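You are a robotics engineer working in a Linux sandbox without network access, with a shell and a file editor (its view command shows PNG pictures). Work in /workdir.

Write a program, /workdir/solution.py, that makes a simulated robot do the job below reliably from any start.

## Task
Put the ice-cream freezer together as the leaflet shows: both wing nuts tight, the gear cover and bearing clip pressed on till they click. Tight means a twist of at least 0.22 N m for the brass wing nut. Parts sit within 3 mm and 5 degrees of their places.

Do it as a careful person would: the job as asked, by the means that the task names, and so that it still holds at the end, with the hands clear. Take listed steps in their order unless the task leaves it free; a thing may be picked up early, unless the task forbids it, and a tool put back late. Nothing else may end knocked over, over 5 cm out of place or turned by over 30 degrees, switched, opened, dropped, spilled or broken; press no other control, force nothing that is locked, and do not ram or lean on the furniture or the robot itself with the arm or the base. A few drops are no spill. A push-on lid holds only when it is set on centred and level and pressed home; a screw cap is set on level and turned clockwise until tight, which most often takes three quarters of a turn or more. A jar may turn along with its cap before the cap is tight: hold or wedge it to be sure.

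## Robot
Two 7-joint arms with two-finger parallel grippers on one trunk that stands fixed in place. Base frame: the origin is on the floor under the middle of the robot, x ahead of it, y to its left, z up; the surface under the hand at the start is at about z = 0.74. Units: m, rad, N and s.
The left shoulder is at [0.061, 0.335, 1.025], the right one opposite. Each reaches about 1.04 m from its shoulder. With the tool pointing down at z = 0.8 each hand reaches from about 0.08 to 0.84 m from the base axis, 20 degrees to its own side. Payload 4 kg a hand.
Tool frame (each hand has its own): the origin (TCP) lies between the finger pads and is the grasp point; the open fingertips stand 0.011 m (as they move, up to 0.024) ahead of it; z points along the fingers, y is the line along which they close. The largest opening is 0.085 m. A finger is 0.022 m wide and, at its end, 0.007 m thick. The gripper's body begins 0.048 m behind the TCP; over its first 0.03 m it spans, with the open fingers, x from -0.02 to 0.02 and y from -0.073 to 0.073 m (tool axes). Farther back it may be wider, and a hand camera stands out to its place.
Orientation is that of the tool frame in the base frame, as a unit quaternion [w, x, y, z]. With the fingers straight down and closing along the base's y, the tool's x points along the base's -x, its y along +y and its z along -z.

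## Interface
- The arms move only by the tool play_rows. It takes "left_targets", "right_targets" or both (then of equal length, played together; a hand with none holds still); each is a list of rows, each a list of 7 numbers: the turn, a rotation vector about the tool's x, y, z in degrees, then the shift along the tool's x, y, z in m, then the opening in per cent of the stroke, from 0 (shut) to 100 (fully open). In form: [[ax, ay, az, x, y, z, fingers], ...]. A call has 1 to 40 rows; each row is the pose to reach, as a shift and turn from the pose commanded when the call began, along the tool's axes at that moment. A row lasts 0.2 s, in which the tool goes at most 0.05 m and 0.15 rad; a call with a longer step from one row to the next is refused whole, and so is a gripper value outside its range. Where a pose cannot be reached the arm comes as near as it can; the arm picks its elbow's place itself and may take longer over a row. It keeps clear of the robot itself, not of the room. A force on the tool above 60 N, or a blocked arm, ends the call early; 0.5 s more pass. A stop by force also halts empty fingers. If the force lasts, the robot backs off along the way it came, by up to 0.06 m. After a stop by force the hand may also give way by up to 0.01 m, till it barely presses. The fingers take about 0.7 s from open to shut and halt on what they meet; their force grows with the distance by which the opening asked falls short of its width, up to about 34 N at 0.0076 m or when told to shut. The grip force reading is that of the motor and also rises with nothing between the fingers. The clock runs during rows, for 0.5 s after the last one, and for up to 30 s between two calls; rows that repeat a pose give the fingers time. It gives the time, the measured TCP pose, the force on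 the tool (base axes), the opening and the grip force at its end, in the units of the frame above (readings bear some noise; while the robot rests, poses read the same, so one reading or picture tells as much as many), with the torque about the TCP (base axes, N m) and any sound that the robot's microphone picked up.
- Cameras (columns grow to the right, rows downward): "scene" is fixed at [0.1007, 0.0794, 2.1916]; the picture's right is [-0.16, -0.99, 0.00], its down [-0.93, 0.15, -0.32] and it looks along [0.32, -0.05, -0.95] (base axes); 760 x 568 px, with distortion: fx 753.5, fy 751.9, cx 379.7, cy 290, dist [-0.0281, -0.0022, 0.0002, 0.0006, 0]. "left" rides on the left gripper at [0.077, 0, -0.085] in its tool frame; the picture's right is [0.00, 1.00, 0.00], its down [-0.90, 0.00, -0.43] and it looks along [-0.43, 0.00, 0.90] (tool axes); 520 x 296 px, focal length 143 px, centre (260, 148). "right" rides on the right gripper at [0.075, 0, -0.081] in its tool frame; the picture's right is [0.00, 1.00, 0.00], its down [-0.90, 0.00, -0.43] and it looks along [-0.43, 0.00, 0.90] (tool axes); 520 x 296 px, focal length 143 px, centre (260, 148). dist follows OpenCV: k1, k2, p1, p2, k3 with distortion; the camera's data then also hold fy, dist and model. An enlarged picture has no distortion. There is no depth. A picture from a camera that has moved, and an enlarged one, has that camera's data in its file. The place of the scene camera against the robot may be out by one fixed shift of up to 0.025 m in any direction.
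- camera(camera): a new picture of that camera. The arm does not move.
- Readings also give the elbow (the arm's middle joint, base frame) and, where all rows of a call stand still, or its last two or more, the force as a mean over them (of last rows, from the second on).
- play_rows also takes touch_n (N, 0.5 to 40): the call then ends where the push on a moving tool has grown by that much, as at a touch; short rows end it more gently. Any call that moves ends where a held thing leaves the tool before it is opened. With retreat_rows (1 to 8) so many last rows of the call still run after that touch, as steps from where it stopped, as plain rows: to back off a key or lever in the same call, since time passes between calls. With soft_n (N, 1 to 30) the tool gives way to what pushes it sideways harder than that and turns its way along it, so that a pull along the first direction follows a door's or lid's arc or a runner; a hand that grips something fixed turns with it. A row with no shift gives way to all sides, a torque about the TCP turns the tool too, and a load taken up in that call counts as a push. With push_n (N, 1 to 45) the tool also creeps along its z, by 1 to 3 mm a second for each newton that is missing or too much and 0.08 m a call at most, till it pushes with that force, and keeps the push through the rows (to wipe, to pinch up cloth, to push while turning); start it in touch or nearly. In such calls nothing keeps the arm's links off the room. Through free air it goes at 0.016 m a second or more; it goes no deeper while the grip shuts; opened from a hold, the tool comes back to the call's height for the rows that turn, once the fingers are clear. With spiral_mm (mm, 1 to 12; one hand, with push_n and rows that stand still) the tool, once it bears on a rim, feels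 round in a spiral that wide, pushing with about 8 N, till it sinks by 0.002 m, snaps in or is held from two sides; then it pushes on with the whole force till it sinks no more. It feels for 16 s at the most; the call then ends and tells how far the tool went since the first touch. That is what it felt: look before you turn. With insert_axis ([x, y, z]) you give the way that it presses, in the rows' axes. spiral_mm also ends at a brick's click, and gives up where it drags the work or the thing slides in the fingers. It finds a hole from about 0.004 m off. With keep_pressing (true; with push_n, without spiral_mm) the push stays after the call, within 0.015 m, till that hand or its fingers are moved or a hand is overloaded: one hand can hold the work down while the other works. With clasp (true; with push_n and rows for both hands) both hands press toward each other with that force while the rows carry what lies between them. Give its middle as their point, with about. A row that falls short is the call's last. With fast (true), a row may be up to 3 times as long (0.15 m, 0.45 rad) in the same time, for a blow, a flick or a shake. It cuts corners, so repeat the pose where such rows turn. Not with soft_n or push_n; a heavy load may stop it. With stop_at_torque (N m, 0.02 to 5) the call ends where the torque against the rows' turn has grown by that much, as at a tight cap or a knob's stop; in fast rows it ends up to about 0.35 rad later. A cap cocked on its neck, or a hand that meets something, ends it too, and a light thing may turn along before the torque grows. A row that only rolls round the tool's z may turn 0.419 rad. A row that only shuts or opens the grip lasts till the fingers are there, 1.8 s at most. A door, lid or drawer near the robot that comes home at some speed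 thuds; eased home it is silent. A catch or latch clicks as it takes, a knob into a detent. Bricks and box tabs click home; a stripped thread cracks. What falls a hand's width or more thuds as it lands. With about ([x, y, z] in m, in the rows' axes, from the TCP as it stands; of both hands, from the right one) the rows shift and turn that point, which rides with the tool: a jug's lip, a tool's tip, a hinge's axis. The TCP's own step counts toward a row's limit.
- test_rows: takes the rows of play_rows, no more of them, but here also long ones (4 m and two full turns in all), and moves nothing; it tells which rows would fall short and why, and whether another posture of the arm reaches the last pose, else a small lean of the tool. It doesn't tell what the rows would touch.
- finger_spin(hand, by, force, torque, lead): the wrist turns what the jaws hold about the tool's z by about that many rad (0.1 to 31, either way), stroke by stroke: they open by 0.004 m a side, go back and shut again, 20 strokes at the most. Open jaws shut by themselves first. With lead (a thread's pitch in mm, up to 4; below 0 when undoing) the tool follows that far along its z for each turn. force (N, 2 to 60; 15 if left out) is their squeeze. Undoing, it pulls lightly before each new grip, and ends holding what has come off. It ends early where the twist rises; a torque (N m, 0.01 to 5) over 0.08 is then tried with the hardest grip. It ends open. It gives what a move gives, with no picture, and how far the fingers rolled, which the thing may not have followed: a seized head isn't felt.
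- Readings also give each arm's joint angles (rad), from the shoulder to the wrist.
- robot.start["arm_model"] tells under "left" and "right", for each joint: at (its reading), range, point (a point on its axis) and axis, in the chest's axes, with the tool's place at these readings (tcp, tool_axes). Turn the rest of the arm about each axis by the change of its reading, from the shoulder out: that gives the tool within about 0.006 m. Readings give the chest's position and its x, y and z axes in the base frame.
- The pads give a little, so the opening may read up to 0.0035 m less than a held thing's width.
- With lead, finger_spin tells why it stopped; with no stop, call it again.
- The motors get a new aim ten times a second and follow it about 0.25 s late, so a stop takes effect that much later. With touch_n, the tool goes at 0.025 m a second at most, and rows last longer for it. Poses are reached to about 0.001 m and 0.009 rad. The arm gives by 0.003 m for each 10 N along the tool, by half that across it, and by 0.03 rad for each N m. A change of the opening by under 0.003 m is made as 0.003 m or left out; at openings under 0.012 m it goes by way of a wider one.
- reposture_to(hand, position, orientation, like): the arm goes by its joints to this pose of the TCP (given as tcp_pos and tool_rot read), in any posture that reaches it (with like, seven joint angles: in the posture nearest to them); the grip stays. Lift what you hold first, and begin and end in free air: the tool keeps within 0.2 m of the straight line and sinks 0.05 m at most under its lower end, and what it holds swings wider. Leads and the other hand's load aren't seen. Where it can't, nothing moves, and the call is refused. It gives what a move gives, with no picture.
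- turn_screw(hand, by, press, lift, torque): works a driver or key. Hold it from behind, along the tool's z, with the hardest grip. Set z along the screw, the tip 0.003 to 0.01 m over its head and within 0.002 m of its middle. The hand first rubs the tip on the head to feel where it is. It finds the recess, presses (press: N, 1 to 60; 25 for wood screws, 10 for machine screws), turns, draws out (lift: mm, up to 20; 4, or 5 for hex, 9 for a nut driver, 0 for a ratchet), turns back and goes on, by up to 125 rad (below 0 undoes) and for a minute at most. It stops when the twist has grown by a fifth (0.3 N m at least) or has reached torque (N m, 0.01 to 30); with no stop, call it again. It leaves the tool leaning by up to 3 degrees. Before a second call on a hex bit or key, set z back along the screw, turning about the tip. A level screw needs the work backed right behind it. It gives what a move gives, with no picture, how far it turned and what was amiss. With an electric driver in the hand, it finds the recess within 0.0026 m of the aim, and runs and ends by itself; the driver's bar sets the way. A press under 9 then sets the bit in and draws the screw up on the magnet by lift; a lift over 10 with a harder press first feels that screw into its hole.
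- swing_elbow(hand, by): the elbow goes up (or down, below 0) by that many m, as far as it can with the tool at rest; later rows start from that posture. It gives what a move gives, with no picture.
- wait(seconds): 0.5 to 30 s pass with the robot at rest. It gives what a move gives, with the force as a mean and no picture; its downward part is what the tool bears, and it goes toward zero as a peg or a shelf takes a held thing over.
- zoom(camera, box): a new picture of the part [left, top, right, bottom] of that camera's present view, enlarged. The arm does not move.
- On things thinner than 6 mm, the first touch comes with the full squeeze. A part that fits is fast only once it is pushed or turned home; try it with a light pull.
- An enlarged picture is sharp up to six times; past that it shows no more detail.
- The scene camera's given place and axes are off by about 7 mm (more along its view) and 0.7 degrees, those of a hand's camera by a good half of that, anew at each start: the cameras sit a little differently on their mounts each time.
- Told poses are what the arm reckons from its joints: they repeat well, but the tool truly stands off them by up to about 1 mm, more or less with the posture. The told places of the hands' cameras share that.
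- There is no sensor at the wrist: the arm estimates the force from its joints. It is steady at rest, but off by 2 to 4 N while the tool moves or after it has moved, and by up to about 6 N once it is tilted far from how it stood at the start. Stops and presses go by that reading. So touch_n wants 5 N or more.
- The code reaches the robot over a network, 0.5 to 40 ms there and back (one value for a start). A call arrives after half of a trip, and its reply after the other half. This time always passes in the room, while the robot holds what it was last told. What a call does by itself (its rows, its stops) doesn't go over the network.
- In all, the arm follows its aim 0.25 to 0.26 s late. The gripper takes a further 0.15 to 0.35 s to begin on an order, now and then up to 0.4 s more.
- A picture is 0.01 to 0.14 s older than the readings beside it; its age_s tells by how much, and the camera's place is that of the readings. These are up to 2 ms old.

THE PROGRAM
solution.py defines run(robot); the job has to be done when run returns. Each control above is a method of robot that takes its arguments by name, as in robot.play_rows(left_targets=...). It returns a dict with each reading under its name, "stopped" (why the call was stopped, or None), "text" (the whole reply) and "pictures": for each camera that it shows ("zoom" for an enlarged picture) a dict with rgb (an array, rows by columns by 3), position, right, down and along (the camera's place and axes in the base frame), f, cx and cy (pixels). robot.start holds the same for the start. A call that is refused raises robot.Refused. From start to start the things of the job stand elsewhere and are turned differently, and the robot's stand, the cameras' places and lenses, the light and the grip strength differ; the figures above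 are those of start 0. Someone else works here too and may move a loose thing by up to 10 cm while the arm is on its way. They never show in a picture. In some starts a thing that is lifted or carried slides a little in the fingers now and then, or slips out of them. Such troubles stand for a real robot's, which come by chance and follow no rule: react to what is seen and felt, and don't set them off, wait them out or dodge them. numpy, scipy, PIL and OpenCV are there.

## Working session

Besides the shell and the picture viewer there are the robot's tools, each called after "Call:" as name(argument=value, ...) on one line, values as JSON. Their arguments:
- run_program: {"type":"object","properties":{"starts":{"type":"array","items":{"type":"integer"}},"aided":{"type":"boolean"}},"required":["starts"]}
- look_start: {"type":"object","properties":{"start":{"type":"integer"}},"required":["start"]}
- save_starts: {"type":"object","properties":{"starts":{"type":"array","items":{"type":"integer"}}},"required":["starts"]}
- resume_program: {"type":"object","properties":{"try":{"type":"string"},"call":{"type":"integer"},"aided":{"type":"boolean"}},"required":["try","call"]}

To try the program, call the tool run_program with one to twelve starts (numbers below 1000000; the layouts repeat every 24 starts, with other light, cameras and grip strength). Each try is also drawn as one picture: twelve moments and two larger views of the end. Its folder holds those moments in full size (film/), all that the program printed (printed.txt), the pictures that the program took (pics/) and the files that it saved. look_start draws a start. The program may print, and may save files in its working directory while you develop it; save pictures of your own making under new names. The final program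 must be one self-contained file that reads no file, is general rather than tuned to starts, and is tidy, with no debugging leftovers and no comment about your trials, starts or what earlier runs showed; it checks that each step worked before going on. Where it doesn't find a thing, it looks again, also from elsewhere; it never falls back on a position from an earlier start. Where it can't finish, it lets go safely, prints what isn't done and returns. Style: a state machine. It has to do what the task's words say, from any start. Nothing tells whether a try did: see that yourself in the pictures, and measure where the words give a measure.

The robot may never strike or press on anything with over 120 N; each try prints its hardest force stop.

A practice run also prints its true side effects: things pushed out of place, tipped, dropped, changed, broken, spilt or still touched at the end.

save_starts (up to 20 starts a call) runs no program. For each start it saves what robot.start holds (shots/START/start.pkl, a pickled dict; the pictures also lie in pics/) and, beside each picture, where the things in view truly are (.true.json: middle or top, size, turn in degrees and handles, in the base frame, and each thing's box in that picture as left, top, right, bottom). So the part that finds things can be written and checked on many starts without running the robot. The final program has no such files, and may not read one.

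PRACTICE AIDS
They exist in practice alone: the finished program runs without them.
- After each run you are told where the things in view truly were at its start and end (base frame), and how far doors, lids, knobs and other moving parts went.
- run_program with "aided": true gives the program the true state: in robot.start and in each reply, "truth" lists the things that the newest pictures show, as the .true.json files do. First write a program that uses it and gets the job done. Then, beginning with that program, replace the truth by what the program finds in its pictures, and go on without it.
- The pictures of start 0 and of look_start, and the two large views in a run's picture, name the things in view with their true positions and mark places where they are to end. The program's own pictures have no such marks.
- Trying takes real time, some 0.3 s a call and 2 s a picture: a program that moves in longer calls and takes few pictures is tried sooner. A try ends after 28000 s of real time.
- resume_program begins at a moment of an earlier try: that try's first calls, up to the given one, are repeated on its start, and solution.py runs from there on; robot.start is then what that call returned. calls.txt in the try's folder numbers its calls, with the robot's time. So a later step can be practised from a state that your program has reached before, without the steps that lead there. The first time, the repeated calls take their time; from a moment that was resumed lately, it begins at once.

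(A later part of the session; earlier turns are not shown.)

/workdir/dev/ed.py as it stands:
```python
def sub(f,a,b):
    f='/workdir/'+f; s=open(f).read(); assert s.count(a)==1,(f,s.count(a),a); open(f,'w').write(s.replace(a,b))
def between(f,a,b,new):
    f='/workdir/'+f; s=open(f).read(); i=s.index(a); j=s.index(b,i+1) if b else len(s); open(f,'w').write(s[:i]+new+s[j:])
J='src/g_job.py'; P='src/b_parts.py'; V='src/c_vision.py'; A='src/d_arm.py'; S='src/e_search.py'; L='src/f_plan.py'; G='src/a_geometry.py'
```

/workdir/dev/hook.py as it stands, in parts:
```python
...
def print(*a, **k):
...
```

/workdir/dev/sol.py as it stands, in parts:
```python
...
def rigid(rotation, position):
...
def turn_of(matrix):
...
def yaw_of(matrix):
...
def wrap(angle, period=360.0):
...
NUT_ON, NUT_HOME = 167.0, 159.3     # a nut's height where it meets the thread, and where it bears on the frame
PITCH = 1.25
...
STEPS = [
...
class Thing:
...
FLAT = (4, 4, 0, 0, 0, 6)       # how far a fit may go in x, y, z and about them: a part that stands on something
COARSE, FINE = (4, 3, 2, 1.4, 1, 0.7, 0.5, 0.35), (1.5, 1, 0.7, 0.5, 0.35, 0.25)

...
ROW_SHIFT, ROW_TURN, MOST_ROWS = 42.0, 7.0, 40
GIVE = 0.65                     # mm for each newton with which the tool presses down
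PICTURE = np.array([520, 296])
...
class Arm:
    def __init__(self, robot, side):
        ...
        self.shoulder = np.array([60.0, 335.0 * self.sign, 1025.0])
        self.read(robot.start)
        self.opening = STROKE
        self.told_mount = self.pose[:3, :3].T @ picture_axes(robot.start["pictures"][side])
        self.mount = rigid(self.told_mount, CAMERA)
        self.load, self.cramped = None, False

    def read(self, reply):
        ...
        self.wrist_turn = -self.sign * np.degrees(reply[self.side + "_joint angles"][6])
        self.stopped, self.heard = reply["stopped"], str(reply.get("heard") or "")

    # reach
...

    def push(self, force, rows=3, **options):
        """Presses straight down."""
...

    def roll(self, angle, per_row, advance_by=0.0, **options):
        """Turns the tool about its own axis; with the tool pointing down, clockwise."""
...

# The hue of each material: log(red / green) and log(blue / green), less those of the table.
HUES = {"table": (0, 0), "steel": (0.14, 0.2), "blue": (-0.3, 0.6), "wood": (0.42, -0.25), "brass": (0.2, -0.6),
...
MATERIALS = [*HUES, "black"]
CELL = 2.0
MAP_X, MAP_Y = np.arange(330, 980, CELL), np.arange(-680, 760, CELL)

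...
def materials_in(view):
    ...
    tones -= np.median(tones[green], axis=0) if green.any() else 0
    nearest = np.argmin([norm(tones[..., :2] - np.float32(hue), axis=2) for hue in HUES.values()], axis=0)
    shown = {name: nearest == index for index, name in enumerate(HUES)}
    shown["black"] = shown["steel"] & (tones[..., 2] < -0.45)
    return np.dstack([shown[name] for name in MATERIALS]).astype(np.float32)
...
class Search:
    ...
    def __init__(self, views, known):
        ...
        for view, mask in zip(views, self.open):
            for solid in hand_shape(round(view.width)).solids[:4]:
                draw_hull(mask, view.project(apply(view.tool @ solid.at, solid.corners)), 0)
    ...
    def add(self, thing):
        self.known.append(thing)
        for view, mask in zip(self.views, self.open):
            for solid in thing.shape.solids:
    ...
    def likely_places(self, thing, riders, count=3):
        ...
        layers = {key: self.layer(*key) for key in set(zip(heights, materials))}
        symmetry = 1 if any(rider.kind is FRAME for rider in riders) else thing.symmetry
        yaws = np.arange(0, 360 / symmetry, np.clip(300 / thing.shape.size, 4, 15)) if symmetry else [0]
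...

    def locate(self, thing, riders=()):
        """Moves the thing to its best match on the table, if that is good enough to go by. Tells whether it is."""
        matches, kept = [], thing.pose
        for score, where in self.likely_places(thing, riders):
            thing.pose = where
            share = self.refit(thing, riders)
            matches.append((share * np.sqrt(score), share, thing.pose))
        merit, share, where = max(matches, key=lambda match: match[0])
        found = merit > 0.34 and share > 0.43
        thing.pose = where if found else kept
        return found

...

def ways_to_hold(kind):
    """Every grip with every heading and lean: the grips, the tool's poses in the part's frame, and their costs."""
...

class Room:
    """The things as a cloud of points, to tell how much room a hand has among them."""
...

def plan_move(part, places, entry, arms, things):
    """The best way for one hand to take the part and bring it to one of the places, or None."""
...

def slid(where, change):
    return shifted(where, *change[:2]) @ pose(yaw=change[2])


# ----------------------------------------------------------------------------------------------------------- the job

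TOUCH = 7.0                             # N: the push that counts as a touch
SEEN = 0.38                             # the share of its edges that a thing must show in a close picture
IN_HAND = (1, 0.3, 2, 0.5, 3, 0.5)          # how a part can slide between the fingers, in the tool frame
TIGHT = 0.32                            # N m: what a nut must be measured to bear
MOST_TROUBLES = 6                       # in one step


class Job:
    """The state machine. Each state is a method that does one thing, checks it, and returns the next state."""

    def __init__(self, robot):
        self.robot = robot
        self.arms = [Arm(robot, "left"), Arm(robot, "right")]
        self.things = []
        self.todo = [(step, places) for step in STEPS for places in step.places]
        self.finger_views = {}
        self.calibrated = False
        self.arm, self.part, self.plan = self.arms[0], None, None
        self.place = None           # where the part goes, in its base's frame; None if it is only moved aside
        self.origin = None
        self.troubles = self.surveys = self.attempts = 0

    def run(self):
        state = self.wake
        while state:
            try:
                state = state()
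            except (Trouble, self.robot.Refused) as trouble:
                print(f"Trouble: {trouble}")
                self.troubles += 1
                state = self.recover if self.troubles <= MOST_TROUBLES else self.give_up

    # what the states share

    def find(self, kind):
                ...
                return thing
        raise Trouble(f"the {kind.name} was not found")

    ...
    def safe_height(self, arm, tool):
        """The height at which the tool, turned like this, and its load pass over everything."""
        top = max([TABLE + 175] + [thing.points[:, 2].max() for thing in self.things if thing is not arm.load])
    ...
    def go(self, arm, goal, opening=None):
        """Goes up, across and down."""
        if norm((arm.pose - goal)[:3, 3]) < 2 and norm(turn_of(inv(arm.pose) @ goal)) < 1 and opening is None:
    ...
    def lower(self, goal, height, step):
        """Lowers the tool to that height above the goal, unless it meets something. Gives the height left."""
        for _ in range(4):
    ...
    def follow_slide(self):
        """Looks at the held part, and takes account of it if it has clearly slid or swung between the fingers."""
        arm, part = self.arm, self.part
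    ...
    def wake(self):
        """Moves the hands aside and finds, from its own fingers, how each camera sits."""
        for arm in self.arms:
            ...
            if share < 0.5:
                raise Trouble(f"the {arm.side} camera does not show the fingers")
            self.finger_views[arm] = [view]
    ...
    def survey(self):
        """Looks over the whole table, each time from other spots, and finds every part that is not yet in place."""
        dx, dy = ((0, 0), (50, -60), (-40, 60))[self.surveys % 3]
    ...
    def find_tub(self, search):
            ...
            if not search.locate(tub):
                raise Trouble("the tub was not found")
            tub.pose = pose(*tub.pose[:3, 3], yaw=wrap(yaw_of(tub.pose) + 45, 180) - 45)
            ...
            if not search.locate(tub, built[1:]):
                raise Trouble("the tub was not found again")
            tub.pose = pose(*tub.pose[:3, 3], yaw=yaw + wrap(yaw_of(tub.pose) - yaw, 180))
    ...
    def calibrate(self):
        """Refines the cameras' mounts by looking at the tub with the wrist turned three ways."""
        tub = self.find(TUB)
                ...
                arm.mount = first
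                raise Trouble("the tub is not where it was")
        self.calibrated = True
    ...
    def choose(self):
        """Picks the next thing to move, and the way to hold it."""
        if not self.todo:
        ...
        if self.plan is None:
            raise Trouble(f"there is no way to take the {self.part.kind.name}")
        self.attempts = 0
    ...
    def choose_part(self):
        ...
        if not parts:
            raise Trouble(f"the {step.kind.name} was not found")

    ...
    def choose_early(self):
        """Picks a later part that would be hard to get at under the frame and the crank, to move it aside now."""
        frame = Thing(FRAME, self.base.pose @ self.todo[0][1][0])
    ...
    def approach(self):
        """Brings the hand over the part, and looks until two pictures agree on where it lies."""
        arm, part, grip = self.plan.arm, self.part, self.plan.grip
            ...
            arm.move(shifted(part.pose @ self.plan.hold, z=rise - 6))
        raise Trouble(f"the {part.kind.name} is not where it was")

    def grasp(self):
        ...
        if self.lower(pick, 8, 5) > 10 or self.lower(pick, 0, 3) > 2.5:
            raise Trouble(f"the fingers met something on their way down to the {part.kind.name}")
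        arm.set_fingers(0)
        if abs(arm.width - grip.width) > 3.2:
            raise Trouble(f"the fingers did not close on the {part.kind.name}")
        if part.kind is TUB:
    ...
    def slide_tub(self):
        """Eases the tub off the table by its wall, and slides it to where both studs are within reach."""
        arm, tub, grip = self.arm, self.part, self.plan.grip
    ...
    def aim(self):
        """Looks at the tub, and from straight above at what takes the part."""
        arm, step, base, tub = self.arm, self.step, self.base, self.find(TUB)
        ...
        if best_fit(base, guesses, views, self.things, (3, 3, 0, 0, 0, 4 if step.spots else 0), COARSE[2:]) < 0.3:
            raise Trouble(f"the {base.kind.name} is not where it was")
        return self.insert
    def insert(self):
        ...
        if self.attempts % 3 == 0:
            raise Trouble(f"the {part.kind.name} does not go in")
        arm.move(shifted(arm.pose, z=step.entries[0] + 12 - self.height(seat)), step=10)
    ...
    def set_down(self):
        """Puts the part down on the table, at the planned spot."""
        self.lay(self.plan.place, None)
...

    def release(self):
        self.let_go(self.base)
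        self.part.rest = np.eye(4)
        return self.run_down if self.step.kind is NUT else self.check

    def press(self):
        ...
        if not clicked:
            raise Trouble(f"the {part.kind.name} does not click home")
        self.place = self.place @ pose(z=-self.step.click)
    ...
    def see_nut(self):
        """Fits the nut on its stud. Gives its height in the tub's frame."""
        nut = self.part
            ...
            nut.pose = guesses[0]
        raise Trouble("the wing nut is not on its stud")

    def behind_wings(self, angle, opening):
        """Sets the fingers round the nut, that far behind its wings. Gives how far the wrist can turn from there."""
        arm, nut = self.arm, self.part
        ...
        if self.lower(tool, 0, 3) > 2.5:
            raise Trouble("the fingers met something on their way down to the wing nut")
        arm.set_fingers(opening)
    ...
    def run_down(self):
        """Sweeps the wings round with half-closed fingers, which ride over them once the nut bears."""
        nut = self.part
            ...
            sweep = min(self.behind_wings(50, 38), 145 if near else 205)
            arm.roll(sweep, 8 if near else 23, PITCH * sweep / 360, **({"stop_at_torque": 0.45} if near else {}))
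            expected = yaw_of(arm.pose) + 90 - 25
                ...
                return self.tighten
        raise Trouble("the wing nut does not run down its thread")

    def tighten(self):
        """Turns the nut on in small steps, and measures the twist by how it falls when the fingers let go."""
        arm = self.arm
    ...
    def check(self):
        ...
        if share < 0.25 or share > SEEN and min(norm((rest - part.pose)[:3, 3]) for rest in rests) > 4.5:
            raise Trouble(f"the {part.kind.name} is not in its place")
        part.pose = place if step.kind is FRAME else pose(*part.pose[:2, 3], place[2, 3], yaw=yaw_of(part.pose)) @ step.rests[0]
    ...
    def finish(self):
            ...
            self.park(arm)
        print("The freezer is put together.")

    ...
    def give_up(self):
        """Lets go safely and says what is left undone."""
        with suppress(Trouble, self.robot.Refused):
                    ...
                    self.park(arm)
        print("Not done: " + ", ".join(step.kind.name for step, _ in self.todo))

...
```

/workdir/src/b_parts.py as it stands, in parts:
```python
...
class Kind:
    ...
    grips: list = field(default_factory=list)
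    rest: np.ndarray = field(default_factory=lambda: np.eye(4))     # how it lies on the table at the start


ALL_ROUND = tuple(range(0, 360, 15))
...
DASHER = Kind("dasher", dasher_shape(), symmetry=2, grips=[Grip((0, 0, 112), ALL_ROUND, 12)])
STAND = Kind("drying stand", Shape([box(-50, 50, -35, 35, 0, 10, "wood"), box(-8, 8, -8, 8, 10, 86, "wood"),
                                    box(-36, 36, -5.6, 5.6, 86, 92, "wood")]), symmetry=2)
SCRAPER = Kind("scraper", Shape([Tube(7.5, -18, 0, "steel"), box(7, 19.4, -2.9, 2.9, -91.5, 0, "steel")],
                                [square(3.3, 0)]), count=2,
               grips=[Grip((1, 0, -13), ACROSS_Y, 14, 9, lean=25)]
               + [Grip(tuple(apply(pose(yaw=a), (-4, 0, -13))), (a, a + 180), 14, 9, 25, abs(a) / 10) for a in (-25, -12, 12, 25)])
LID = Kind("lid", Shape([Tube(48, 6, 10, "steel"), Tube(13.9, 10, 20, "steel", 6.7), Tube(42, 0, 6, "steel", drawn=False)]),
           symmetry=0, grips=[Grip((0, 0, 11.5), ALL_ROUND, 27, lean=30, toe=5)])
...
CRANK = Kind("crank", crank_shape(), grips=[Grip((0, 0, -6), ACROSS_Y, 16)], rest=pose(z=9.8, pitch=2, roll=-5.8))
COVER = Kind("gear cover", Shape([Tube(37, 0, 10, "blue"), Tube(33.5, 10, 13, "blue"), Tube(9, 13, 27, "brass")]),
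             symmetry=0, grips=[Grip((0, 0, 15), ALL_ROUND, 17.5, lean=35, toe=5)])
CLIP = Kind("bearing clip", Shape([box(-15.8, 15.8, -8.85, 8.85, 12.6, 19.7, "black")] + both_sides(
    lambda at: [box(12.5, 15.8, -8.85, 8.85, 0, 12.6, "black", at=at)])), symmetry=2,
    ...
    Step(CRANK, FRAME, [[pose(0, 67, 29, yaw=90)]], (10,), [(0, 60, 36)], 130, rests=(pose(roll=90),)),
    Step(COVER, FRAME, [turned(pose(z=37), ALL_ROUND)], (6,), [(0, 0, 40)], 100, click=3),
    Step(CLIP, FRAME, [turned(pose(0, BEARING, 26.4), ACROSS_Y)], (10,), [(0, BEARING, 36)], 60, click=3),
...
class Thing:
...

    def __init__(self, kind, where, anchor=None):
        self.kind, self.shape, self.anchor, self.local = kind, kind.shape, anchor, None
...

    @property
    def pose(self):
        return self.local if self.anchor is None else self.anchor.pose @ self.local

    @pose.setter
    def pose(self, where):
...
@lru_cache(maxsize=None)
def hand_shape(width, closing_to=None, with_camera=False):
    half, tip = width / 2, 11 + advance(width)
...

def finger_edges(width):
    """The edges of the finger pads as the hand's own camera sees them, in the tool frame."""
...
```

```bash
cd /workdir
cd dev && python3 - <<'EOF'
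from ed import *
# ---- parts
sub(P,'''    rest: np.ndarray = field(default_factory=lambda: np.eye(4))     # how it lies on the table at the start
''','''    rest: np.ndarray = field(default_factory=lambda: np.eye(4))     # how it lies on the table at the start
    falls: tuple = ()           # how else it can come to lie there
''')
sub(P,'''STAND = Kind("drying stand", Shape([box(-50, 50, -35, 35, 0, 10, "wood"), box(-8, 8, -8, 8, 10, 86, "wood"),
                                    box(-36, 36, -5.6, 5.6, 86, 92, "wood")]), symmetry=2)
''','''STAND = Kind("drying stand", Shape([box(-50, 50, -35, 35, 0, 10, "wood"), box(-8, 8, -8, 8, 10, 86, "wood"),
                                    box(-36, 36, -5.6, 5.6, 86, 92, "wood")]
                                   + both_sides(lambda at: [box(28, 34, -3, 3, 92, 107, "wood", at=at)])), symmetry=2)
''')
sub(P,'''abs(a) / 10) for a in (-25, -12, 12, 25)])
''','''abs(a) / 10) for a in (-25, -12, 12, 25)],
               falls=[pose(z=4.3, pitch=-90) @ pose(yaw=a) @ pose(-13.2, z=66) for a in (104, -104)])
FALLEN_GRIPS = [Grip((x, 0, 1.2), ACROSS_Y, 13, 14, cost=abs(x) / 10) for x in (0, 14, -12)]     # in the level frame
''')
between(P,'COVER = Kind(','CLIP = Kind(','''COVER = Kind("gear cover", Shape([Tube(36.5, 0, 8.5, "blue"), Tube(33.5, 8.5, 10.5, "blue"), Tube(8.9, 16, 27.2, "brass"),
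                                  Tube(20, 10.5, 14.5, "blue", drawn=False)], [circle(7, 29.3)]),
             symmetry=0, grips=[Grip((0, 0, 16.5), ALL_ROUND, 17.5, lean=35, toe=5)])
''')
sub(P,'ALL_ROUND)], (6,), [(0, 0, 40)], 100, click=3)','ALL_ROUND)], (3,), [(0, 0, 40)], 100, click=1.5)')
between(P,'    def __init__(self, kind, where, anchor=None):','    @property\n    def pose','''    def __init__(self, kind, where, anchor=None, fall=None):
        self.kind, self.shape, self.anchor, self.local = kind, kind.shape, anchor, None
        self.fallen, self.done = fall is not None, False
        self.rest = fall if self.fallen else kind.rest
        self.pose = where

''')
sub(P,'''    @property
    def symmetry(self):
        return self.kind.symmetry

''','')
between(P,'def hand_shape(','def finger_edges','''def hand_shape(width, closing_to=None, with_wrist=False):
    half, tip = width / 2, 11 + advance(width)
    end = tip if closing_to is None else 11 + advance(closing_to)
    inner = [(half + 1, tip - 38), (half + 13, tip - 38), (38, -66), (38, -105), (0, -105), (0, -50)]
    outer = [(half + 13, tip - 41), (half + 33, tip - 49), (63 + width / 8, -66 - width / 4), (56, -78 - width / 5), (30, -80)]
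    across = pose(yaw=90, roll=90)
    solids = both_sides(lambda at: [box(-11.3, 11.3, half, half + 7, tip - 38, end, at=at),
                                    box(-7.5, 7.5, half + 7, half + 13, tip - 38, end - 7, at=at),
                                    Prism(inner, -19.5, 19.5, at=at @ across), Prism(outer, -13.5, 13.5, at=at @ across)])
    if with_wrist:
        solids += [Tube(40, -150, -103), Tube(48, -330, -150), box(-55, 0, -18, 18, -121, -84),
                   box(35, 100, -18, 18, -125, -76), box(0, 80, -50, 50, -200, -124)]
    return Shape(solids)


''')
# ---- arm
sub(A,'''        self.read(robot.start)
''','''        self.heard = ""
        self.read(robot.start)
''')
sub(A,'self.load, self.cramped = None, False','self.load, self.grip, self.cramped = None, None, False')
sub(A,'''        self.stopped, self.heard = reply["stopped"], str(reply.get("heard") or "")
''','''        self.stopped = reply["stopped"]
        self.heard += str(reply.get("heard") or "")

    @property
    def holds(self):
        return self.load is not None and self.width > max(self.grip.width - 5, 1.5)

    def check_hold(self):
        if self.load is not None and not self.holds:
            raise Trouble(f"the {self.load.kind.name} has slipped out of the fingers")
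''')
between(A,'    def push(self','    def roll(','''    def bear_down(self, force, depth):
        """Presses straight down, harder step by step and giving way sideways, until something snaps or sinks that deep."""
        start = self.pose[2, 3]
        for _ in range(20):
            if self.force[2] >= force or "snap" in self.heard or start - self.pose[2, 3] > depth:
                return
            aim = shifted(self.aim, *np.clip(0.2 * self.force[:2], -1.5, 1.5), -3)
            self.play([aim] * 2)
            if self.stopped:
                return
            self.aim = aim

    def feel_round(self):
        """Feels for the hole under the held part, in a spiral."""
        self.play([self.aim] * 3, push_n=10, spiral_mm=4, insert_axis=list(map(float, -self.pose[2, :3])))
        if not self.stopped and self.force[2] > 5:
            self.aim = shifted(self.pose, z=-GIVE * self.force[2])

''')
sub(A,'GIVE = 0.65 ','GIVE = 0.6  ')
# ---- search
between(S,'# The hue of each material','CELL = ','''# The hues of each material, in shade and in glare: log(red / green) and log(blue / green), less those of the table.
HUES = [("table", (0, 0)), ("steel", (0.14, 0.2)), ("blue", (-0.3, 0.6)), ("wood", (0.42, -0.25)), ("wood", (0.24, -0.07)),
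        ("brass", (0.2, -0.6)), ("red", (1.0, 0.1))]
MATERIALS = ["table", "steel", "blue", "wood", "brass", "red", "black"]
''')
sub(S,'''for hue in HUES.values()], axis=0)
    shown = {name: nearest == index for index, name in enumerate(HUES)}
''','''for _, hue in HUES], axis=0)
    shown = {name: np.array([name == other for other, _ in HUES])[nearest] for name in MATERIALS}
''')
sub(S,'hand_shape(round(view.width)).solids[:4]','hand_shape(round(view.width)).solids')
sub(S,'else thing.symmetry','else thing.kind.symmetry')
sub(S,'''        self.known.append(thing)
        for view''','''        self.known.append(thing)
        for view''')
between(S,'    def locate(',None,'''    def locate(self, thing, riders=()):
        """Moves the thing to its best match on the table and gives its share; zero if no match is good enough."""
        matches = [(0.34, 0.0, thing.pose)]
        for score, where in self.likely_places(thing, riders):
            thing.pose = where
            share = self.refit(thing, riders)
            if share > FOUND:
                matches.append((share * np.sqrt(score), share, thing.pose))
        _, share, thing.pose = max(matches, key=lambda match: match[0])
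        return share
''')
sub(S,'CELL = 2.0\n','FOUND = 0.43                    # the share of its edges that a thing must show in the overview\nCELL = 2.0\n')
# ---- planning
between(L,'def ways_to_hold','class Room','''def ways_to_hold(part):
    """Every grip with every heading and lean: the grips, the tool's poses in the part's frame, and their costs."""
    choices, frame = (FALLEN_GRIPS, inv(part.rest)) if part.fallen else (part.kind.grips, np.eye(4))
    ways = []
    for grip, lean in product(choices, range(-45, 46, 5)):
        if abs(lean) <= grip.lean:
            aside = -np.clip(lean / 5, -grip.toe, grip.toe)
            leaned = pose(aside, z=11 * np.sin(np.radians(abs(lean))), pitch=lean) @ DOWN @ pose(z=-11 - advance(grip.width))
            cost = grip.cost + abs(lean) / (10 if lean < 0 else 5)
            ways += [(grip, frame @ pose(*grip.tips, yaw=heading) @ leaned, cost) for heading in grip.headings]
    grips, holds, costs = zip(*ways)
    return grips, np.array(holds), np.array(costs)


''')
between(L,'def plan_move',None,'''def slid(where, change):
    return shifted(where, *change[:2]) @ pose(yaw=change[2])


def over_stud(tub_pose, x):
    """The upright tool over the nut on the stud at x."""
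    return pose(*apply(tub_pose, (x, 0, NUT_ON + 60))) @ DOWN


@dataclass
class Planner:
    arms: list
    things: list
    tried: list = ()            # the tool's poses at grasps that have come to nothing

    def move(self, part, places, entry):
        """The best way for one hand to take the part and bring it to one of the places, or None."""
        grips, holds, costs = ways_to_hold(part)
        picks, puts = part.pose @ holds, np.array(places)[None] @ holds[:, None]
        for tool in self.tried:
            costs = costs + 3 * (np.abs(picks - tool) < (0.4, 0.4, 0.4, 15)).all((1, 2))
        totals = np.array([(costs + arm.strain(picks) / 2 + arm.strain(raised(picks, 25)) / 2)[:, None]
                           + arm.strain(puts) / 2 + arm.strain(raised(puts, entry + 6)) for arm in self.arms])
        fixed = [thing for thing in self.things if thing.done or thing is part.anchor]
        pick_room = Room(self.things, fixed + [part] if part.anchor else [part])
        put_room = Room([thing for thing in self.things if thing is not part], fixed)
        pick_cost = lru_cache(None)(lambda way: pick_room.cost(picks[way], grips[way]))
        best, weighed = None, 0
        for index in np.argsort(totals, axis=None):
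            arm, way, place = np.unravel_index(index, totals.shape)
            cost = totals[arm, way, place]
            if cost >= (best.cost if best else np.inf) or weighed > 300:
                break
            cost += pick_cost(way)
            if cost < (best.cost if best else np.inf):
                cost, weighed = cost + put_room.cost(puts[way, place], grips[way]), weighed + 1
                if cost < (best.cost if best else np.inf):
                    best = Plan(self.arms[arm], grips[way], holds[way], places[place], cost)
        return best

    def relocation(self, part, suits):
        """A way to put the part down at a free spot near the robot which `suits` accepts, or None."""
        cloud = np.concatenate([thing.points for thing in self.things if thing is not part])[::3]
        level = part.pose @ inv(part.rest)
        radius = norm(part.points[:, :2] - level[:2, 3], axis=1).max()
        spots = []
        for x, y in product(range(430, 700, 30), range(-420, 421, 30)):
            distance = norm(cloud[:, :2] - (x, y), axis=1)
            free = min(distance.min() - radius, distance[cloud[:, 2] > TABLE + 60].min() - 70)
            if free > 15 and x - radius > 385:
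                spots.append((abs(y) + x - 3 * min(free, 50), x, y))
        home, plan = part.pose, None
        for _, x, y in sorted(spots)[:25]:
            plan = self.move(part, [pose(x, y, TABLE, yaw=a) @ part.rest for a in ALL_ROUND], 20)
            if plan:
                part.pose = plan.place
                plan = plan if suits() else None
                part.pose = home
            if plan:
                break
        return plan

    def stretch(self, tool):
        return min(arm.stretch(tool) for arm in self.arms)

    def studs_in_reach(self, tub_pose, spare):
        return all(self.stretch(over_stud(tub_pose, x)) < REACH - spare for x in (STUD, -STUD))

    def shift(self, tub):
        """The smallest slide and turn of the tub that lets the hands stand upright over both studs, or None."""
        others = [thing for thing in self.things if not thing.done]
        cloud, room, loose = np.concatenate([thing.points for thing in others]), Room(self.things, [tub]), Room(others, [])
        cloud = cloud[norm(cloud[:, :2] - tub.pose[:2, 3], axis=1) < 260]
        grips, holds, costs = ways_to_hold(tub)
        shifts = []
        for change in product(range(0, -121, -15), range(-60, 61, 15), range(-90, 91, 15)):
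            goal = slid(tub.pose, change)
            if self.studs_in_reach(goal, 12):
                clip = self.stretch(over_stud(goal @ pose(yaw=90), BEARING))
                shifts.append((np.hypot(*change[:2]) / 25 + abs(change[2]) / 30 + max(clip - 700, 0) / 25, change))
        for _, change in sorted(shifts):
            path = np.array([slid(tub.pose, np.multiply(change, share)) for share in np.linspace(0, 1, 9)])
            gaps = [tub.shape.gap(apply(inv(where), cloud)).min(initial=99) for where in path]
            if min(gaps) < min(10, gaps[0]):
                continue
            totals = np.array([3 * costs + arm.strain(raised(path[None] @ holds[:, None], 30)).max(1) for arm in self.arms])
            for index in np.argsort(totals, axis=None)[:20]:
                arm, way = np.unravel_index(index, totals.shape)
                if totals[arm, way] + room.cost(tub.pose @ holds[way], grips[way]) + max(
                        loose.cost(where @ holds[way], grips[way]) for where in path[2::2]) < np.inf:
                    return Plan(self.arms[arm], grips[way], holds[way], path[-1])
        return None
''')
EOF
python3 - <<'EOF'
import sys; exec(open('/workdir/src/a_geometry.py').read()+open('/workdir/src/b_parts.py').read())
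for r in SCRAPER.falls:
    P=apply(r,SCRAPER.shape.points); print(P.min(0).round(1),P.max(0).round(1),apply(r,[(0,0,0),(19.4,2.9,-66),(19.4,-2.9,-66),(7,2.9,-66),(7,-2.9,-66)]).round(1).tolist())
EOF
```

```text
[-66.  -20.3  -0. ] [25.5  6.7 14.9] [[-66.0, -12.8, 7.5], [0.0, 5.3, -0.0], [0.0, 6.7, 5.6], [0.0, -6.7, 3.0], [0.0, -5.3, 8.6]]
[-66.   -6.7  -0. ] [25.5 20.3 14.9] [[-66.0, 12.8, 7.5], [0.0, -6.7, 5.6], [0.0, -5.3, -0.0], [0.0, 5.3, 8.6], [0.0, 6.7, 3.0]]
```

```bash
cd /workdir && cp src/g_job.py dev/g_job_old.txt && cat > src/g_job.py <<'EOF'


# ----------------------------------------------------------------------------------------------------------- the job

TOUCH = 7.0                             # N: the push that counts as a touch
SEEN = 0.42                             # the share of its edges that a thing must show in a close picture
IN_HAND = (1, 0.3, 2, 0.5, 3, 0.5)      # how a part can slide between the fingers, in the tool frame
TIGHT = 0.3                             # N m: what a nut must be measured to bear
MOST_TROUBLES = 8                       # in one step


class Job:
    """The state machine. Each state is a method that does one thing, checks it, and returns the next state."""

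    def __init__(self, robot):
        self.robot = robot
        self.arms = [Arm(robot, "left"), Arm(robot, "right")]
        self.things, self.tried = [], []
        self.todo = [(step, places) for step in STEPS for places in step.places]
        self.finger_views = {}
        self.calibrated = False
        self.arm, self.part, self.plan = self.arms[0], None, None
        self.place = None           # where the part goes, in its base's frame; None if it is only moved aside
        self.origin = None          # where it can be put back, and on what
        self.troubles = self.surveys = self.attempts = 0

    def run(self):
        state = self.wake
        while state:
            try:
                state = state()
            except (Trouble, ValueError, self.robot.Refused) as trouble:
                print(f"Trouble: {trouble}")
                self.troubles += 1
                state = self.recover if self.troubles <= MOST_TROUBLES else self.give_up

    # what the states share

    def find(self, kind):
        for thing in self.things:
            if thing.kind is kind:
                return thing
        raise Trouble(f"the {kind.name} was not found")

    def loose(self, kind):
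        return [thing for thing in self.things if thing.kind is kind and not thing.done]

    def other(self, arm):
        return self.arms[1 - self.arms.index(arm)]

    @property
    def step(self):
        return self.todo[0][0]

    @property
    def base(self):
        return self.find(self.step.base)

    def safe_height(self, arm, tool):
        """The height at which the tool, turned like this, and its load pass over everything."""
        top = max([TABLE + 175] + [thing.points[:, 2].max() for thing in self.things if thing is not arm.load])
        hang = 25.0 if arm.load is None else -(apply(arm.load.local, arm.load.shape.points) @ tool[2, :3]).min()
        return top + 20 + max(hang, 25.0)

    def travel(self, arm, goal, opening=None):
        """Goes to the goal with the other arm out of the way, unless that one is offering a part."""
        if self.other(arm).load is None:
            self.park(self.other(arm))
        self.arm = arm
        self.go(arm, goal, opening)

    def go(self, arm, goal, opening=None):
        """Goes up, across and down."""
        if norm((arm.pose - goal)[:3, 3]) < 2 and norm(turn_of(inv(arm.pose) @ goal)) < 1 and opening is None:
            return
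        height = max(self.safe_height(arm, arm.pose), self.safe_height(arm, goal))
        corners = [shifted(end, z=height - end[2, 3]) for end in (arm.pose, goal) if end[2, 3] < height - 1]
        arm.move(*corners, goal, opening=opening)

    def park(self, arm):
        if norm(arm.pose - arm.parking) > 10:
            self.go(arm, arm.parking)

    def ease(self, arm):
        """Lifts the hand clear and parks it with the arm in an easy posture."""
        rise = self.safe_height(arm, arm.pose) + 50 - arm.pose[2, 3]
        if rise > 0:
            arm.play(arm.line(arm.pose, shifted(arm.pose, z=rise), 20))
        arm.unwind(arm.parking)

    def look_down_on(self, arm, point, size, turned_like, higher=0.0):
        self.travel(arm, arm.over(point, turned_like, self.safe_height(arm, turned_like) + higher))
        return arm.look(point, size)

    def see_tub(self):
        """Finds the tub anew from where the hand is, since work on it may push it about."""
        tub = self.find(TUB)
        known, views = tub.pose, [self.arm.look(apply(tub.pose, (0, 0, 125)), 270)]
        for offsets, enough in (((0,), 0.62), ((0, -12, 12), SEEN)):
            guesses = [slid(known, change) for change in product(offsets, offsets, (0, -13, 13))]
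            if best_fit(tub, guesses, views, self.things) > enough:
                return
        tub.pose = known
        raise Trouble("the tub is not where it was")

    def height(self, goal):
        return self.arm.pose[2, 3] - goal[2, 3]

    def lower(self, goal, height, step):
        """Lowers the tool to that height above the goal, unless it meets something. Gives the height left."""
        for _ in range(4):
            before = self.height(goal)
            self.arm.glide(shifted(goal, z=height), step, touch_n=TOUCH)
            if self.height(goal) < height + 1.2 or before - self.height(goal) < 1:
                break
        return self.height(goal)

    def sink(self, seat, entries):
        """Lowers the held part to its seat, easing it in wherever it catches. Tells whether it got there."""
        for entry in (*entries, 0):
            for height, step in ((entry + 9, 5), (entry + 4, 2.5), (entry - 4, 1.5)):
                if self.height(seat) > height + 1 and self.lower(seat, height, step) > height + 1.5:
                    break
            past = max(entry - 2.6, 2)
            if self.height(seat) > entry + 3 and not self.attempts:
                return False
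            if self.height(seat) > past:
                self.arm.bear_down(12, self.height(seat) - past)
            if self.height(seat) > past and entry:
                self.arm.feel_round()
            if self.height(seat) > past + 1:
                return False
        return True

    def follow_slide(self):
        """Looks at the held part, and takes account of it if it has clearly slid or swung between the fingers."""
        arm, part = self.arm, self.part
        held, pads = part.pose, arm.pose @ pose(z=advance(arm.grip.width) + 3)
        views = [arm.look(part.middle, 2.2 * part.shape.size)]
        unmoved = fit(part, views, self.things, np.multiply(IN_HAND, 0.05), FINE[2:], pads)
        guesses = [shifted(pads @ pose(pitch=swing) @ inv(pads) @ held, z=-drop)
                   for drop, swing in product((0, 3, 6, 10, 15), (0, -7, 7, -15, 15))]
        clearly = 0.03 if self.attempts else 0.09
        if best_fit(part, guesses, views, self.things, IN_HAND, FINE[1:], pads) < max(unmoved + clearly, SEEN):
            part.pose = held

    def let_go(self, anchor):
        arm, part = self.arm, self.part
        part.ride_on(anchor)
        arm.release()
        arm.move(shifted(arm.pose, z=max(30.0, part.points[:, 2].max() + 40 - arm.pose[2, 3])), step=20)

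    # finding things

    def wake(self):
        """Moves the hands aside and finds, from its own fingers, how each camera sits."""
        for arm in self.arms:
            with suppress(self.robot.Refused):
                arm.unwind(arm.parking)
            self.park(arm)
        for arm in self.arms:
            arm.set_fingers(45)
            view, results = arm.look(apply(arm.pose, (0, 0, -3)), 60), []
            for offset in product((-6, 0, 6), repeat=3):
                arm.mount = rigid(arm.told_mount, CAMERA + offset)
                results.append((fit_mount(arm, [view], (2.5, 1.5, 1, 0.6, 0.4, 0.25)), arm.mount))
            share, arm.mount = max(results, key=lambda result: result[0])
            if share < 0.5:
                raise Trouble(f"the {arm.side} camera does not show the fingers")
            self.finger_views[arm] = [view]
        return self.survey

    def survey(self):
        """Looks over the whole table, each time from other spots, and finds every part that is not yet in place."""
        dx, dy = ((0, 0), (50, -60), (-40, 60))[self.surveys % 3]
        self.surveys += 1
        views = []
        for arm in self.arms:
            for x, y in ((510, 450), (770, 450), (770, 270), (770, 90), (630, 30), (510, 90), (510, 270)):
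                spot = np.array([x + dx, arm.sign * (y + dy), TABLE])
                self.travel(arm, arm.over(spot, pose(pitch=-20 if x > 600 else 0) @ DOWN, 1100), STROKE)
                views.append(arm.look(spot, 340))
        search = Search(views, [])
        self.find_tub(search)
        self.find_parts(search)
        return self.choose if self.calibrated else self.calibrate

    def find_tub(self, search):
        built = [thing for thing in self.things if thing.done]
        if not built:
            tub = Thing(TUB, pose(z=TABLE))
            if not search.locate(tub):
                raise Trouble("the tub was not found")
            tub.pose = pose(*tub.pose[:3, 3], yaw=wrap(yaw_of(tub.pose) + 45, 180) - 45)
            tub.done, built = True, [tub]
            self.things.append(tub)
        elif search.refit(built[0], built[1:]) < 0.55:
            tub, yaw = built[0], yaw_of(built[0].pose)
            if not search.locate(tub, built[1:]):
                raise Trouble("the tub was not found again")
            tub.pose = pose(*tub.pose[:3, 3], yaw=yaw + wrap(yaw_of(tub.pose) - yaw, 180))
        for thing in built:
            search.add(thing)

    def find_parts(self, search):
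        """Looks for each part on the table, on the stand, and on the freezer if it was last there."""
        for kind in (CAN, STAND, DASHER, FRAME, LID, CRANK, COVER, SCRAPER, GEAR, SPACER, CLIP, NUT):
            perched = [thing for thing in self.loose(kind) if isinstance(thing.anchor, Thing) and thing.anchor.done]
            if kind is SCRAPER:
                perched += [Thing(kind, stand.pose @ at, stand) for stand in search.known if stand.kind is STAND
                            for at in ON_STAND]
            for _ in range(kind.count - sum(thing.kind is kind for thing in search.known)):
                shares = {thing: search.refit(thing) for thing in perched if thing not in search.known}
                if max(shares.values(), default=0) < 0.6:
                    for fall in kind.falls if kind is SCRAPER else (None,):
                        thing = Thing(kind, pose(z=TABLE) @ (kind.rest if fall is None else fall), fall=fall)
                        shares[thing] = search.locate(thing)
                if max(shares.values()) > FOUND:
                    search.add(max(shares, key=shares.get))
        self.things = search.known

    def calibrate(self):
        """Refines the cameras' mounts by looking at the tub with the wrist turned three ways."""
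        tub = self.find(TUB)
        for arm in self.arms[::-1]:
            views, first = [], arm.mount
            for turn in (-120, 0, 120):
                self.travel(arm, pose(*tub.pose[:2, 3], 1010, yaw=arm.bearing(tub.pose @ DOWN) + turn) @ DOWN)
                views.append(arm.look(apply(tub.pose, (0, 0, 120)), 250))
            best_fit(tub, turned(tub.pose, (0, -10, 10)), views, (), FLAT, COARSE[:4])
            if fit_mount(arm, self.finger_views[arm], COARSE, tub, views) < 0.55:
                arm.mount = first
                raise Trouble("the tub is not where it was")
        self.calibrated = True
        return self.choose

    # deciding

    def choose(self):
        """Picks the next thing to move, and the way to hold it."""
        if not self.todo:
            return self.finish
        planner = Planner([arm for arm in self.arms if arm.load is None], self.things, self.tried)
        for arm in planner.arms:
            if arm.cramped:
                self.ease(arm)
        for nut, (index, (step, places)) in product(self.loose(NUT), enumerate(self.todo[:2])):
            if step.kind is NUT and norm((self.find(TUB).pose @ places[0] - nut.pose)[:2, 3]) < 4:
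                self.part, self.place = nut, places[0]
                self.todo.insert(0, self.todo.pop(index))
                return self.run_down
        if self.step.kind is CAN and not planner.studs_in_reach(self.base.pose, 4):
            self.part, self.plan, self.place = self.base, planner.shift(self.base), None
        elif not (self.step.kind is FRAME and self.choose_early(planner)):
            self.choose_part(planner)
        if self.plan is None:
            raise Trouble(f"there is no way to take the {self.part.kind.name}")
        self.tried.append(self.part.pose @ self.plan.hold)
        self.attempts = 0
        return self.approach

    def choose_part(self, planner):
        step, base = self.step, self.base
        parts, entries = self.loose(step.kind), [entry for entry in self.todo if entry[0] is step]
        if not parts:
            raise Trouble(f"the {step.kind.name} was not found")
        if all(part.fallen for part in parts):
            self.part, self.plan, self.place = parts[0], planner.move(parts[0], [parts[0].pose], 20), None
            return
        parts = [part for part in parts if part.anchor in self.arms] or [part for part in parts if not part.fallen]

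        def direct(part, places):
            return planner.move(part, [base.pose @ place for place in places], step.entries[0])

        plans = {(i, j): direct(part, entry[1]) for i, part in enumerate(parts) for j, entry in enumerate(entries)}
        costs = {pair: plan.cost if plan else 100 for pair, plan in plans.items()}
        i, j = min(plans, key=lambda pair: 1.01 * costs[pair] + costs.get((1 - pair[0], 1 - pair[1]), 0))
        self.todo.insert(0, self.todo.pop(j))
        self.part, self.plan = parts[i], plans[i, j]
        self.place = inv(base.pose) @ self.plan.place if self.plan else None
        if self.plan is None and step.kind is not SCRAPER:
            self.plan = planner.relocation(self.part, lambda: direct(self.part, entries[j][1]))

    def choose_early(self, planner):
        """Picks a later part that would be hard to get at under the frame and the crank, to move it aside now."""
        frame = Thing(FRAME, self.base.pose @ self.todo[0][1][0])
        crank = Thing(CRANK, frame.pose @ STEPS[-3].places[0][0] @ STEPS[-3].rests[0])
        frame.done = crank.done = True
        later = Planner(self.arms, [thing for thing in self.things if thing.kind not in (FRAME, CRANK)] + [frame, crank])
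        for step in STEPS[-2:]:
            for part in self.loose(step.kind):
                def direct():
                    return later.move(part, [frame.pose @ place for place in step.places[0]], step.entries[0])
                if not direct() and (plan := planner.relocation(part, direct)):
                    self.part, self.plan, self.place = part, plan, None
                    return True
        return False

    # taking a part

    def approach(self):
        """Brings the hand over the part, and looks until two pictures agree on where it lies."""
        arm, part, grip = self.plan.arm, self.part, self.plan.grip
        rise = max(30.0, part.points[:, 2].max() + 40 - (part.pose @ self.plan.hold)[2, 3])
        self.travel(arm, shifted(part.pose @ self.plan.hold, z=rise), grip.width + grip.play)
        arm.grip = grip
        for look in range(4):
            before = part.pose
            turns = (0, -15, 15, -30, 30) if look == 0 and part.kind in (SCRAPER, GEAR, NUT, CLIP) else (0,)
            guesses = [before @ inv(part.rest) @ pose(yaw=a) @ part.rest for a in turns]
            if best_fit(part, guesses, [arm.look(part.middle, 2.4 * part.shape.size)], self.things,
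                        FLAT if part.kind.symmetry else ROUND) < SEEN:
                break
            if look and norm((part.pose - before)[:3, 3]) < 1:
                return self.grasp
            arm.move(shifted(part.pose @ self.plan.hold, z=rise - 6))
        raise Trouble(f"the {part.kind.name} is not where it was")

    def grasp(self):
        arm, part, giver = self.arm, self.part, self.other(self.arm)
        pick = part.pose @ self.plan.hold
        if self.lower(pick, 8, 5) > 10 or self.lower(pick, 0, 3) > 2.5:
            raise Trouble(f"the fingers met something on their way down to the {part.kind.name}")
        arm.set_fingers(0)
        if abs(arm.width - arm.grip.width) > 3.2:
            raise Trouble(f"the fingers did not close on the {part.kind.name}")
        if part.kind is TUB:
            return self.slide_tub
        self.origin = part.pose, part.anchor
        part.ride_on(arm)
        arm.load = part
        if giver.load is part:
            giver.release()
            giver.play([giver.pose @ pose(z=-170)] * 2)
            giver.unwind(giver.parking)
            stand = self.find(STAND)
            self.origin = min((stand.pose @ at for at in ON_STAND), key=lambda peg: arm.strain(peg @ self.plan.hold)), stand
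        fit(part, [arm.look(part.middle, 2.2 * part.shape.size)], self.things, FLAT if part.kind.symmetry else ROUND)
        return self.lift

    def lift(self):
        arm, part = self.arm, self.part
        upright = arm.pose
        if part.kind is SCRAPER and not part.fallen:
            upright = pose(*part.pose[:3, 3], yaw=yaw_of(part.pose)) @ inv(part.local)
        arm.move(shifted(upright, z=2), shifted(upright, z=25), step=10)
        if part.fallen:
            return self.hand_over
        return self.set_down if self.place is None else self.aim

    def hand_over(self):
        """Turns a fallen part upright in the air, and offers it to the other hand."""
        arm, part = self.arm, self.part
        self.park(arm)
        self.follow_slide()
        hold = inv(part.local)
        turn = -90 * arm.sign - np.degrees(np.arctan2(hold[1, 2], hold[0, 2]))
        arm.unwind(pose(470, -60 * arm.sign, 1080, yaw=turn) @ rigid(hold[:3, :3], 0))
        arm.cramped, part.fallen, part.rest = True, False, part.kind.rest
        return self.choose

    def slide_tub(self):
        """Eases the tub off the table by its wall, and slides it to where both studs are within reach."""
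        arm, tub = self.arm, self.part
        hold = inv(tub.pose) @ arm.pose
        change = (*(self.plan.place - tub.pose)[:2, 3], wrap(yaw_of(self.plan.place) - yaw_of(tub.pose)))
        path = [slid(tub.pose, np.multiply(change, share)) @ hold for share in np.linspace(0, 1, 30)]
        arm.play([shifted(tool, z=5) for tool in path] + path[-1:] * 2)
        tub.pose = arm.pose @ inv(hold)
        tub.pose = pose(*tub.pose[:2, 3], TABLE, yaw=yaw_of(tub.pose))
        arm.release()
        self.travel(arm, arm.over(tub.pose[:3, 3], arm.pose, self.safe_height(arm, arm.pose) + 40))
        self.see_tub()
        return self.choose

    # putting it down

    def aim(self):
        """Looks at the tub, and from straight above at what takes the part."""
        arm, step, base = self.arm, self.step, self.base
        seat, views = base.pose @ self.place @ inv(self.part.local), []
        for spot in step.spots or [(*self.place[:2, 3], 175)]:
            if not views:
                self.travel(arm, arm.over(apply(base.pose, spot), seat, self.safe_height(arm, seat)))
                self.see_tub()
            views.append(self.look_down_on(arm, apply(base.pose, spot), step.window, seat))
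        guesses = [base.pose @ pose(yaw=a) for a in ((0, -18, 18, -36, 36) if base.kind is DASHER else (0,))]
        freedom = (3, 3, 0, 0, 0, 4 if step.spots and base.kind is not CAN else 0)
        if best_fit(base, guesses, views, self.things, freedom, COARSE[2:]) < 0.3:
            raise Trouble(f"the {base.kind.name} is not where it was")
        return self.insert

    def insert(self):
        arm, step, part = self.arm, self.step, self.part
        place = self.base.pose @ self.place
        self.travel(arm, shifted(place @ inv(part.local), z=step.entries[0] + 18))
        self.follow_slide()
        seat = place @ inv(part.local)
        arm.move(shifted(seat, z=step.entries[0] + 12))
        arm.heard = ""
        if self.sink(seat, step.entries):
            return self.release
        self.attempts += 1
        if self.attempts == 3:
            raise Trouble(f"the {part.kind.name} does not go in")
        arm.move(shifted(arm.pose, z=step.entries[0] + 12 - self.height(seat)), step=10)
        return self.aim

    def set_down(self):
        """Puts the part down on the table, at the planned spot."""
        self.lay(self.plan.place, None)
        return self.choose

    def put_back(self):
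        self.lay(*self.origin)
        return self.survey

    def lay(self, where, anchor):
        arm, part = self.arm, self.part
        self.travel(arm, shifted(where @ inv(part.local), z=35))
        self.attempts += 1
        self.follow_slide()
        seat = where @ inv(part.local)
        arm.move(shifted(seat, z=28))
        self.sink(seat, (17,) if anchor else ())
        part.pose = where
        self.let_go(anchor)

    def release(self):
        self.let_go(self.base)
        self.part.rest = np.eye(4)
        if self.step.click:
            return self.press
        return self.run_down if self.step.kind is NUT else self.check

    def press(self):
        """Presses the part home with the fingertips, until it clicks."""
        arm, part = self.arm, self.part
        top = apply(self.base.pose @ self.place, (0, 0, part.shape.points[:, 2].max()))
        tool = arm.within_reach(pose(*top, yaw=yaw_of(arm.pose)) @ DOWN @ pose(z=-11 - advance(0)))
        if "snap" not in arm.heard:
            arm.move(shifted(tool, z=20), opening=0)
            self.lower(tool, 9, 5)
            self.lower(tool, -10, 1.5)
            arm.bear_down(42, 10)
            arm.play([shifted(arm.pose, z=rise) for rise in (0, 5, 15, 25, 25)])
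        if "snap" not in arm.heard:
            raise Trouble(f"the {part.kind.name} does not click home")
        self.place = self.place @ pose(z=-self.step.click)
        return self.check

    # the wing nuts

    def see_nut(self):
        """Fits the nut on its stud. Gives its height in the tub's frame."""
        nut = self.part
        guesses = [pose(*nut.pose[:3, 3], yaw=yaw_of(nut.pose) + a) for a in range(0, 180, 20)]
        if best_fit(nut, guesses, [self.arm.look(nut.middle, 60)], self.things, (1.5, 1.5, 1.5, 0, 0, 15), COARSE[3:]) < 0.55:
            nut.pose = guesses[0]
            raise Trouble("the wing nut is not on its stud")
        return nut.pose[2, 3] - TABLE

    def behind_wings(self, angle, opening):
        """Sets the fingers round the nut, that far behind its wings. Gives how far the wrist can turn from there."""
        arm, nut = self.arm, self.part
        bearing = arm.bearing(nut.pose @ DOWN)
        turn = wrap(yaw_of(nut.pose) + 90 + angle - bearing - 40, 180) + 40
        tool = pose(*nut.pose[:3, 3], yaw=bearing + turn) @ pose(z=12.5) @ DOWN @ pose(z=-11 - advance(opening))
        arm.roll(arm.coordinates(arm.pose)[3] - bearing - turn, 23)
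        if self.lower(tool, 0, 3) > 2.5:
            raise Trouble("the fingers met something on their way down to the wing nut")
        arm.set_fingers(opening)
        return turn + 110

    def run_down(self):
        """Sweeps the wings round with half-closed fingers, which ride over them once the nut bears."""
        nut = self.part
        above = pose(*nut.pose[:3, 3]) @ pose(z=58) @ DOWN
        arm = min(self.arms, key=lambda arm: max(arm.stretch(above), REACH if arm is self.arm else REACH + 1))
        self.travel(arm, above, 56)
        arm.grip, arm.cramped = NUT.grips[0], True
        height = self.see_nut()
        for _ in range(24):
            near = height < NUT_HOME + 1.8
            sweep = min(self.behind_wings(50, 38), 145 if near else 205)
            arm.roll(sweep, 8 if near else 23, PITCH * sweep / 360, **({"stop_at_torque": 0.45} if near else {}))
            expected = yaw_of(arm.pose) + 90 - 25
            arm.set_fingers(56)
            nut.pose = pose(*nut.pose[:2, 3], nut.pose[2, 3] - PITCH * sweep / 400, yaw=expected)
            height = self.see_nut()
            if near and 8 < (yaw_of(nut.pose) - expected) % 180 < 135:
                return self.tighten
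        raise Trouble("the wing nut does not run down its thread")

    def tighten(self):
        """Turns the nut on in small steps, and measures the twist by how it falls when the fingers let go."""
        arm = self.arm
        for attempt in range(4):
            self.behind_wings(75, 28)
            arm.roll(20, 10)
            free = arm.torque
            for _ in range(18):
                arm.roll(2, 2)
                if arm.torque - free > TIGHT + 0.08 + 0.05 * attempt:
                    break
            loaded = arm.torque
            arm.set_fingers(56)
            twist_borne = loaded - arm.torque
            if self.see_nut() < NUT_HOME + 2 and twist_borne > TIGHT:
                self.place = pose(*self.place[:2, 3], NUT_HOME, yaw=yaw_of(self.part.pose) - yaw_of(self.base.pose))
                return self.check
        self.attempts += 1
        if self.attempts > 3:
            raise Trouble("the wing nut does not get tight")
        return self.run_down

    # checking

    def check(self):
        """Looks whether the part sits in its place, and not higher or aside. One that does not is taken up again."""
        arm, part, step = self.arm, self.part, self.step
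        part.pose = self.base.pose @ self.place @ step.rests[0]
        size = 2.4 * part.shape.size
        self.travel(arm, shifted(arm.pose, z=max(0, self.safe_height(arm, arm.pose) - arm.pose[2, 3])), 60)
        views = [arm.look(part.middle, size), self.look_down_on(arm, part.middle, size, arm.pose, 10)]
        self.see_tub()
        place, freedom = self.base.pose @ self.place, (2, 2, 0, 25 * (step.kind is CRANK), 0, 4 * bool(step.kind.symmetry))
        *too_high, share = [best_fit(part, [shifted(place @ rest, z=z) for rest in step.rests], views, self.things,
                                     freedom, COARSE[2:], place) for z in (10, 4.5, 0)]
        if share < max(SEEN, max(too_high) - 0.05) or norm((place - part.pose)[:2, 3]) > 4.5:
            raise Trouble(f"the {part.kind.name} is not in its place")
        if step.kind is FRAME:
            part.pose = place
        if step.kind is CAN:
            part.pose = pose(*part.pose[:3, 3], yaw=yaw_of(self.base.pose))
        part.done = True
        self.todo.pop(0)
        self.troubles, self.tried = 0, []
        return self.choose

    def finish(self):
        for arm in self.arms:
            self.park(arm)
        print("The freezer is put together.")

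    # when something has gone wrong

    def recover(self):
        """Gets the hands clear, puts back what they still hold, and starts again from a fresh look."""
        for arm in (self.arm, self.other(self.arm)):
            if arm.load is not None and not arm.holds:
                self.part.ride_on(None)
                if self.place is not None:      # it may have dropped into its place, so that is looked at too
                    self.part.anchor, self.part.local = self.base, self.place
            if arm.grip and not arm.holds:
                arm.release()
            if arm.cramped or arm is self.arm and not arm.holds:
                self.ease(arm)
        for self.arm in self.arms:
            if self.arm.holds:
                return self.put_back
        return self.survey if len(self.finger_views) == len(self.arms) else self.wake

    def give_up(self):
        """Lets go safely and says what is left undone."""
        with suppress(Trouble, ValueError, self.robot.Refused):
            if self.recover() == self.put_back:
                self.put_back()
                self.park(self.arm)
        print("Not done: " + ", ".join(step.kind.name for step, _ in self.todo))


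def run(robot):
    Job(robot).run()
EOF
cd dev && python3 - <<'EOF'
from ed import *
sub(V,'COARSE, FINE =','ROUND = (4, 4, 0, 0, 0, 0)      # the same for a round part\nCOARSE, FINE =')
sub(A,'''        self.heard = ""
''','''        self.parking = pose(400, 450 * self.sign, 1080) @ DOWN
        self.heard = ""
''')
sub(A,'''        self.heard += str(reply.get("heard") or "")

''','''        self.heard += str(reply.get("heard") or "")
        if self.load is not None and not self.holds:
            raise Trouble(f"the {self.load.kind.name} has slipped out of the fingers")

''')
between(A,'    def check_hold','    # reach','')
sub(A,'''        self.heard = ""
        self.read(robot.start)
''','''        self.load, self.grip, self.cramped, self.heard = None, None, False, ""
        self.read(robot.start)
''')
sub(A,'''        self.load, self.grip, self.cramped = None, None, False
''','')
sub(A,'''    def bear_down(''','''    def release(self):
        opening, self.load, self.grip = self.grip.width + self.grip.play, None, None
        self.set_fingers(max(opening, self.width))

    def bear_down(''')
EOF
grep -n "gripper_force\|def read" -A12 /workdir/src/d_arm.py | head -40
```

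```text
30:    def read(self, reply):
31-        w, x, y, z = reply[self.side + "_tool_rot"]
32-        self.pose = rigid(Rotation.from_quat([x, y, z, w]).as_matrix(), 1000 * np.array(reply[self.side + "_tcp_pos"]))
33-        self.aim = self.pose        # what the arm is told to reach; it lies below the pose while the tool presses
34-        self.width = 1000 * reply[self.side + "_grip_width"]
35-        self.force, self.torque = np.array(reply[self.side + "_ft_force"]), reply[self.side + "_ft_torque"][2]
36-        self.wrist_turn = -self.sign * np.degrees(reply[self.side + "_joint angles"][6])
37-        self.stopped = reply["stopped"]
38-        self.heard += str(reply.get("heard") or "")
39-        if self.load is not None and not self.holds:
40-            raise Trouble(f"the {self.load.kind.name} has slipped out of the fingers")
41-
42-    @property
```

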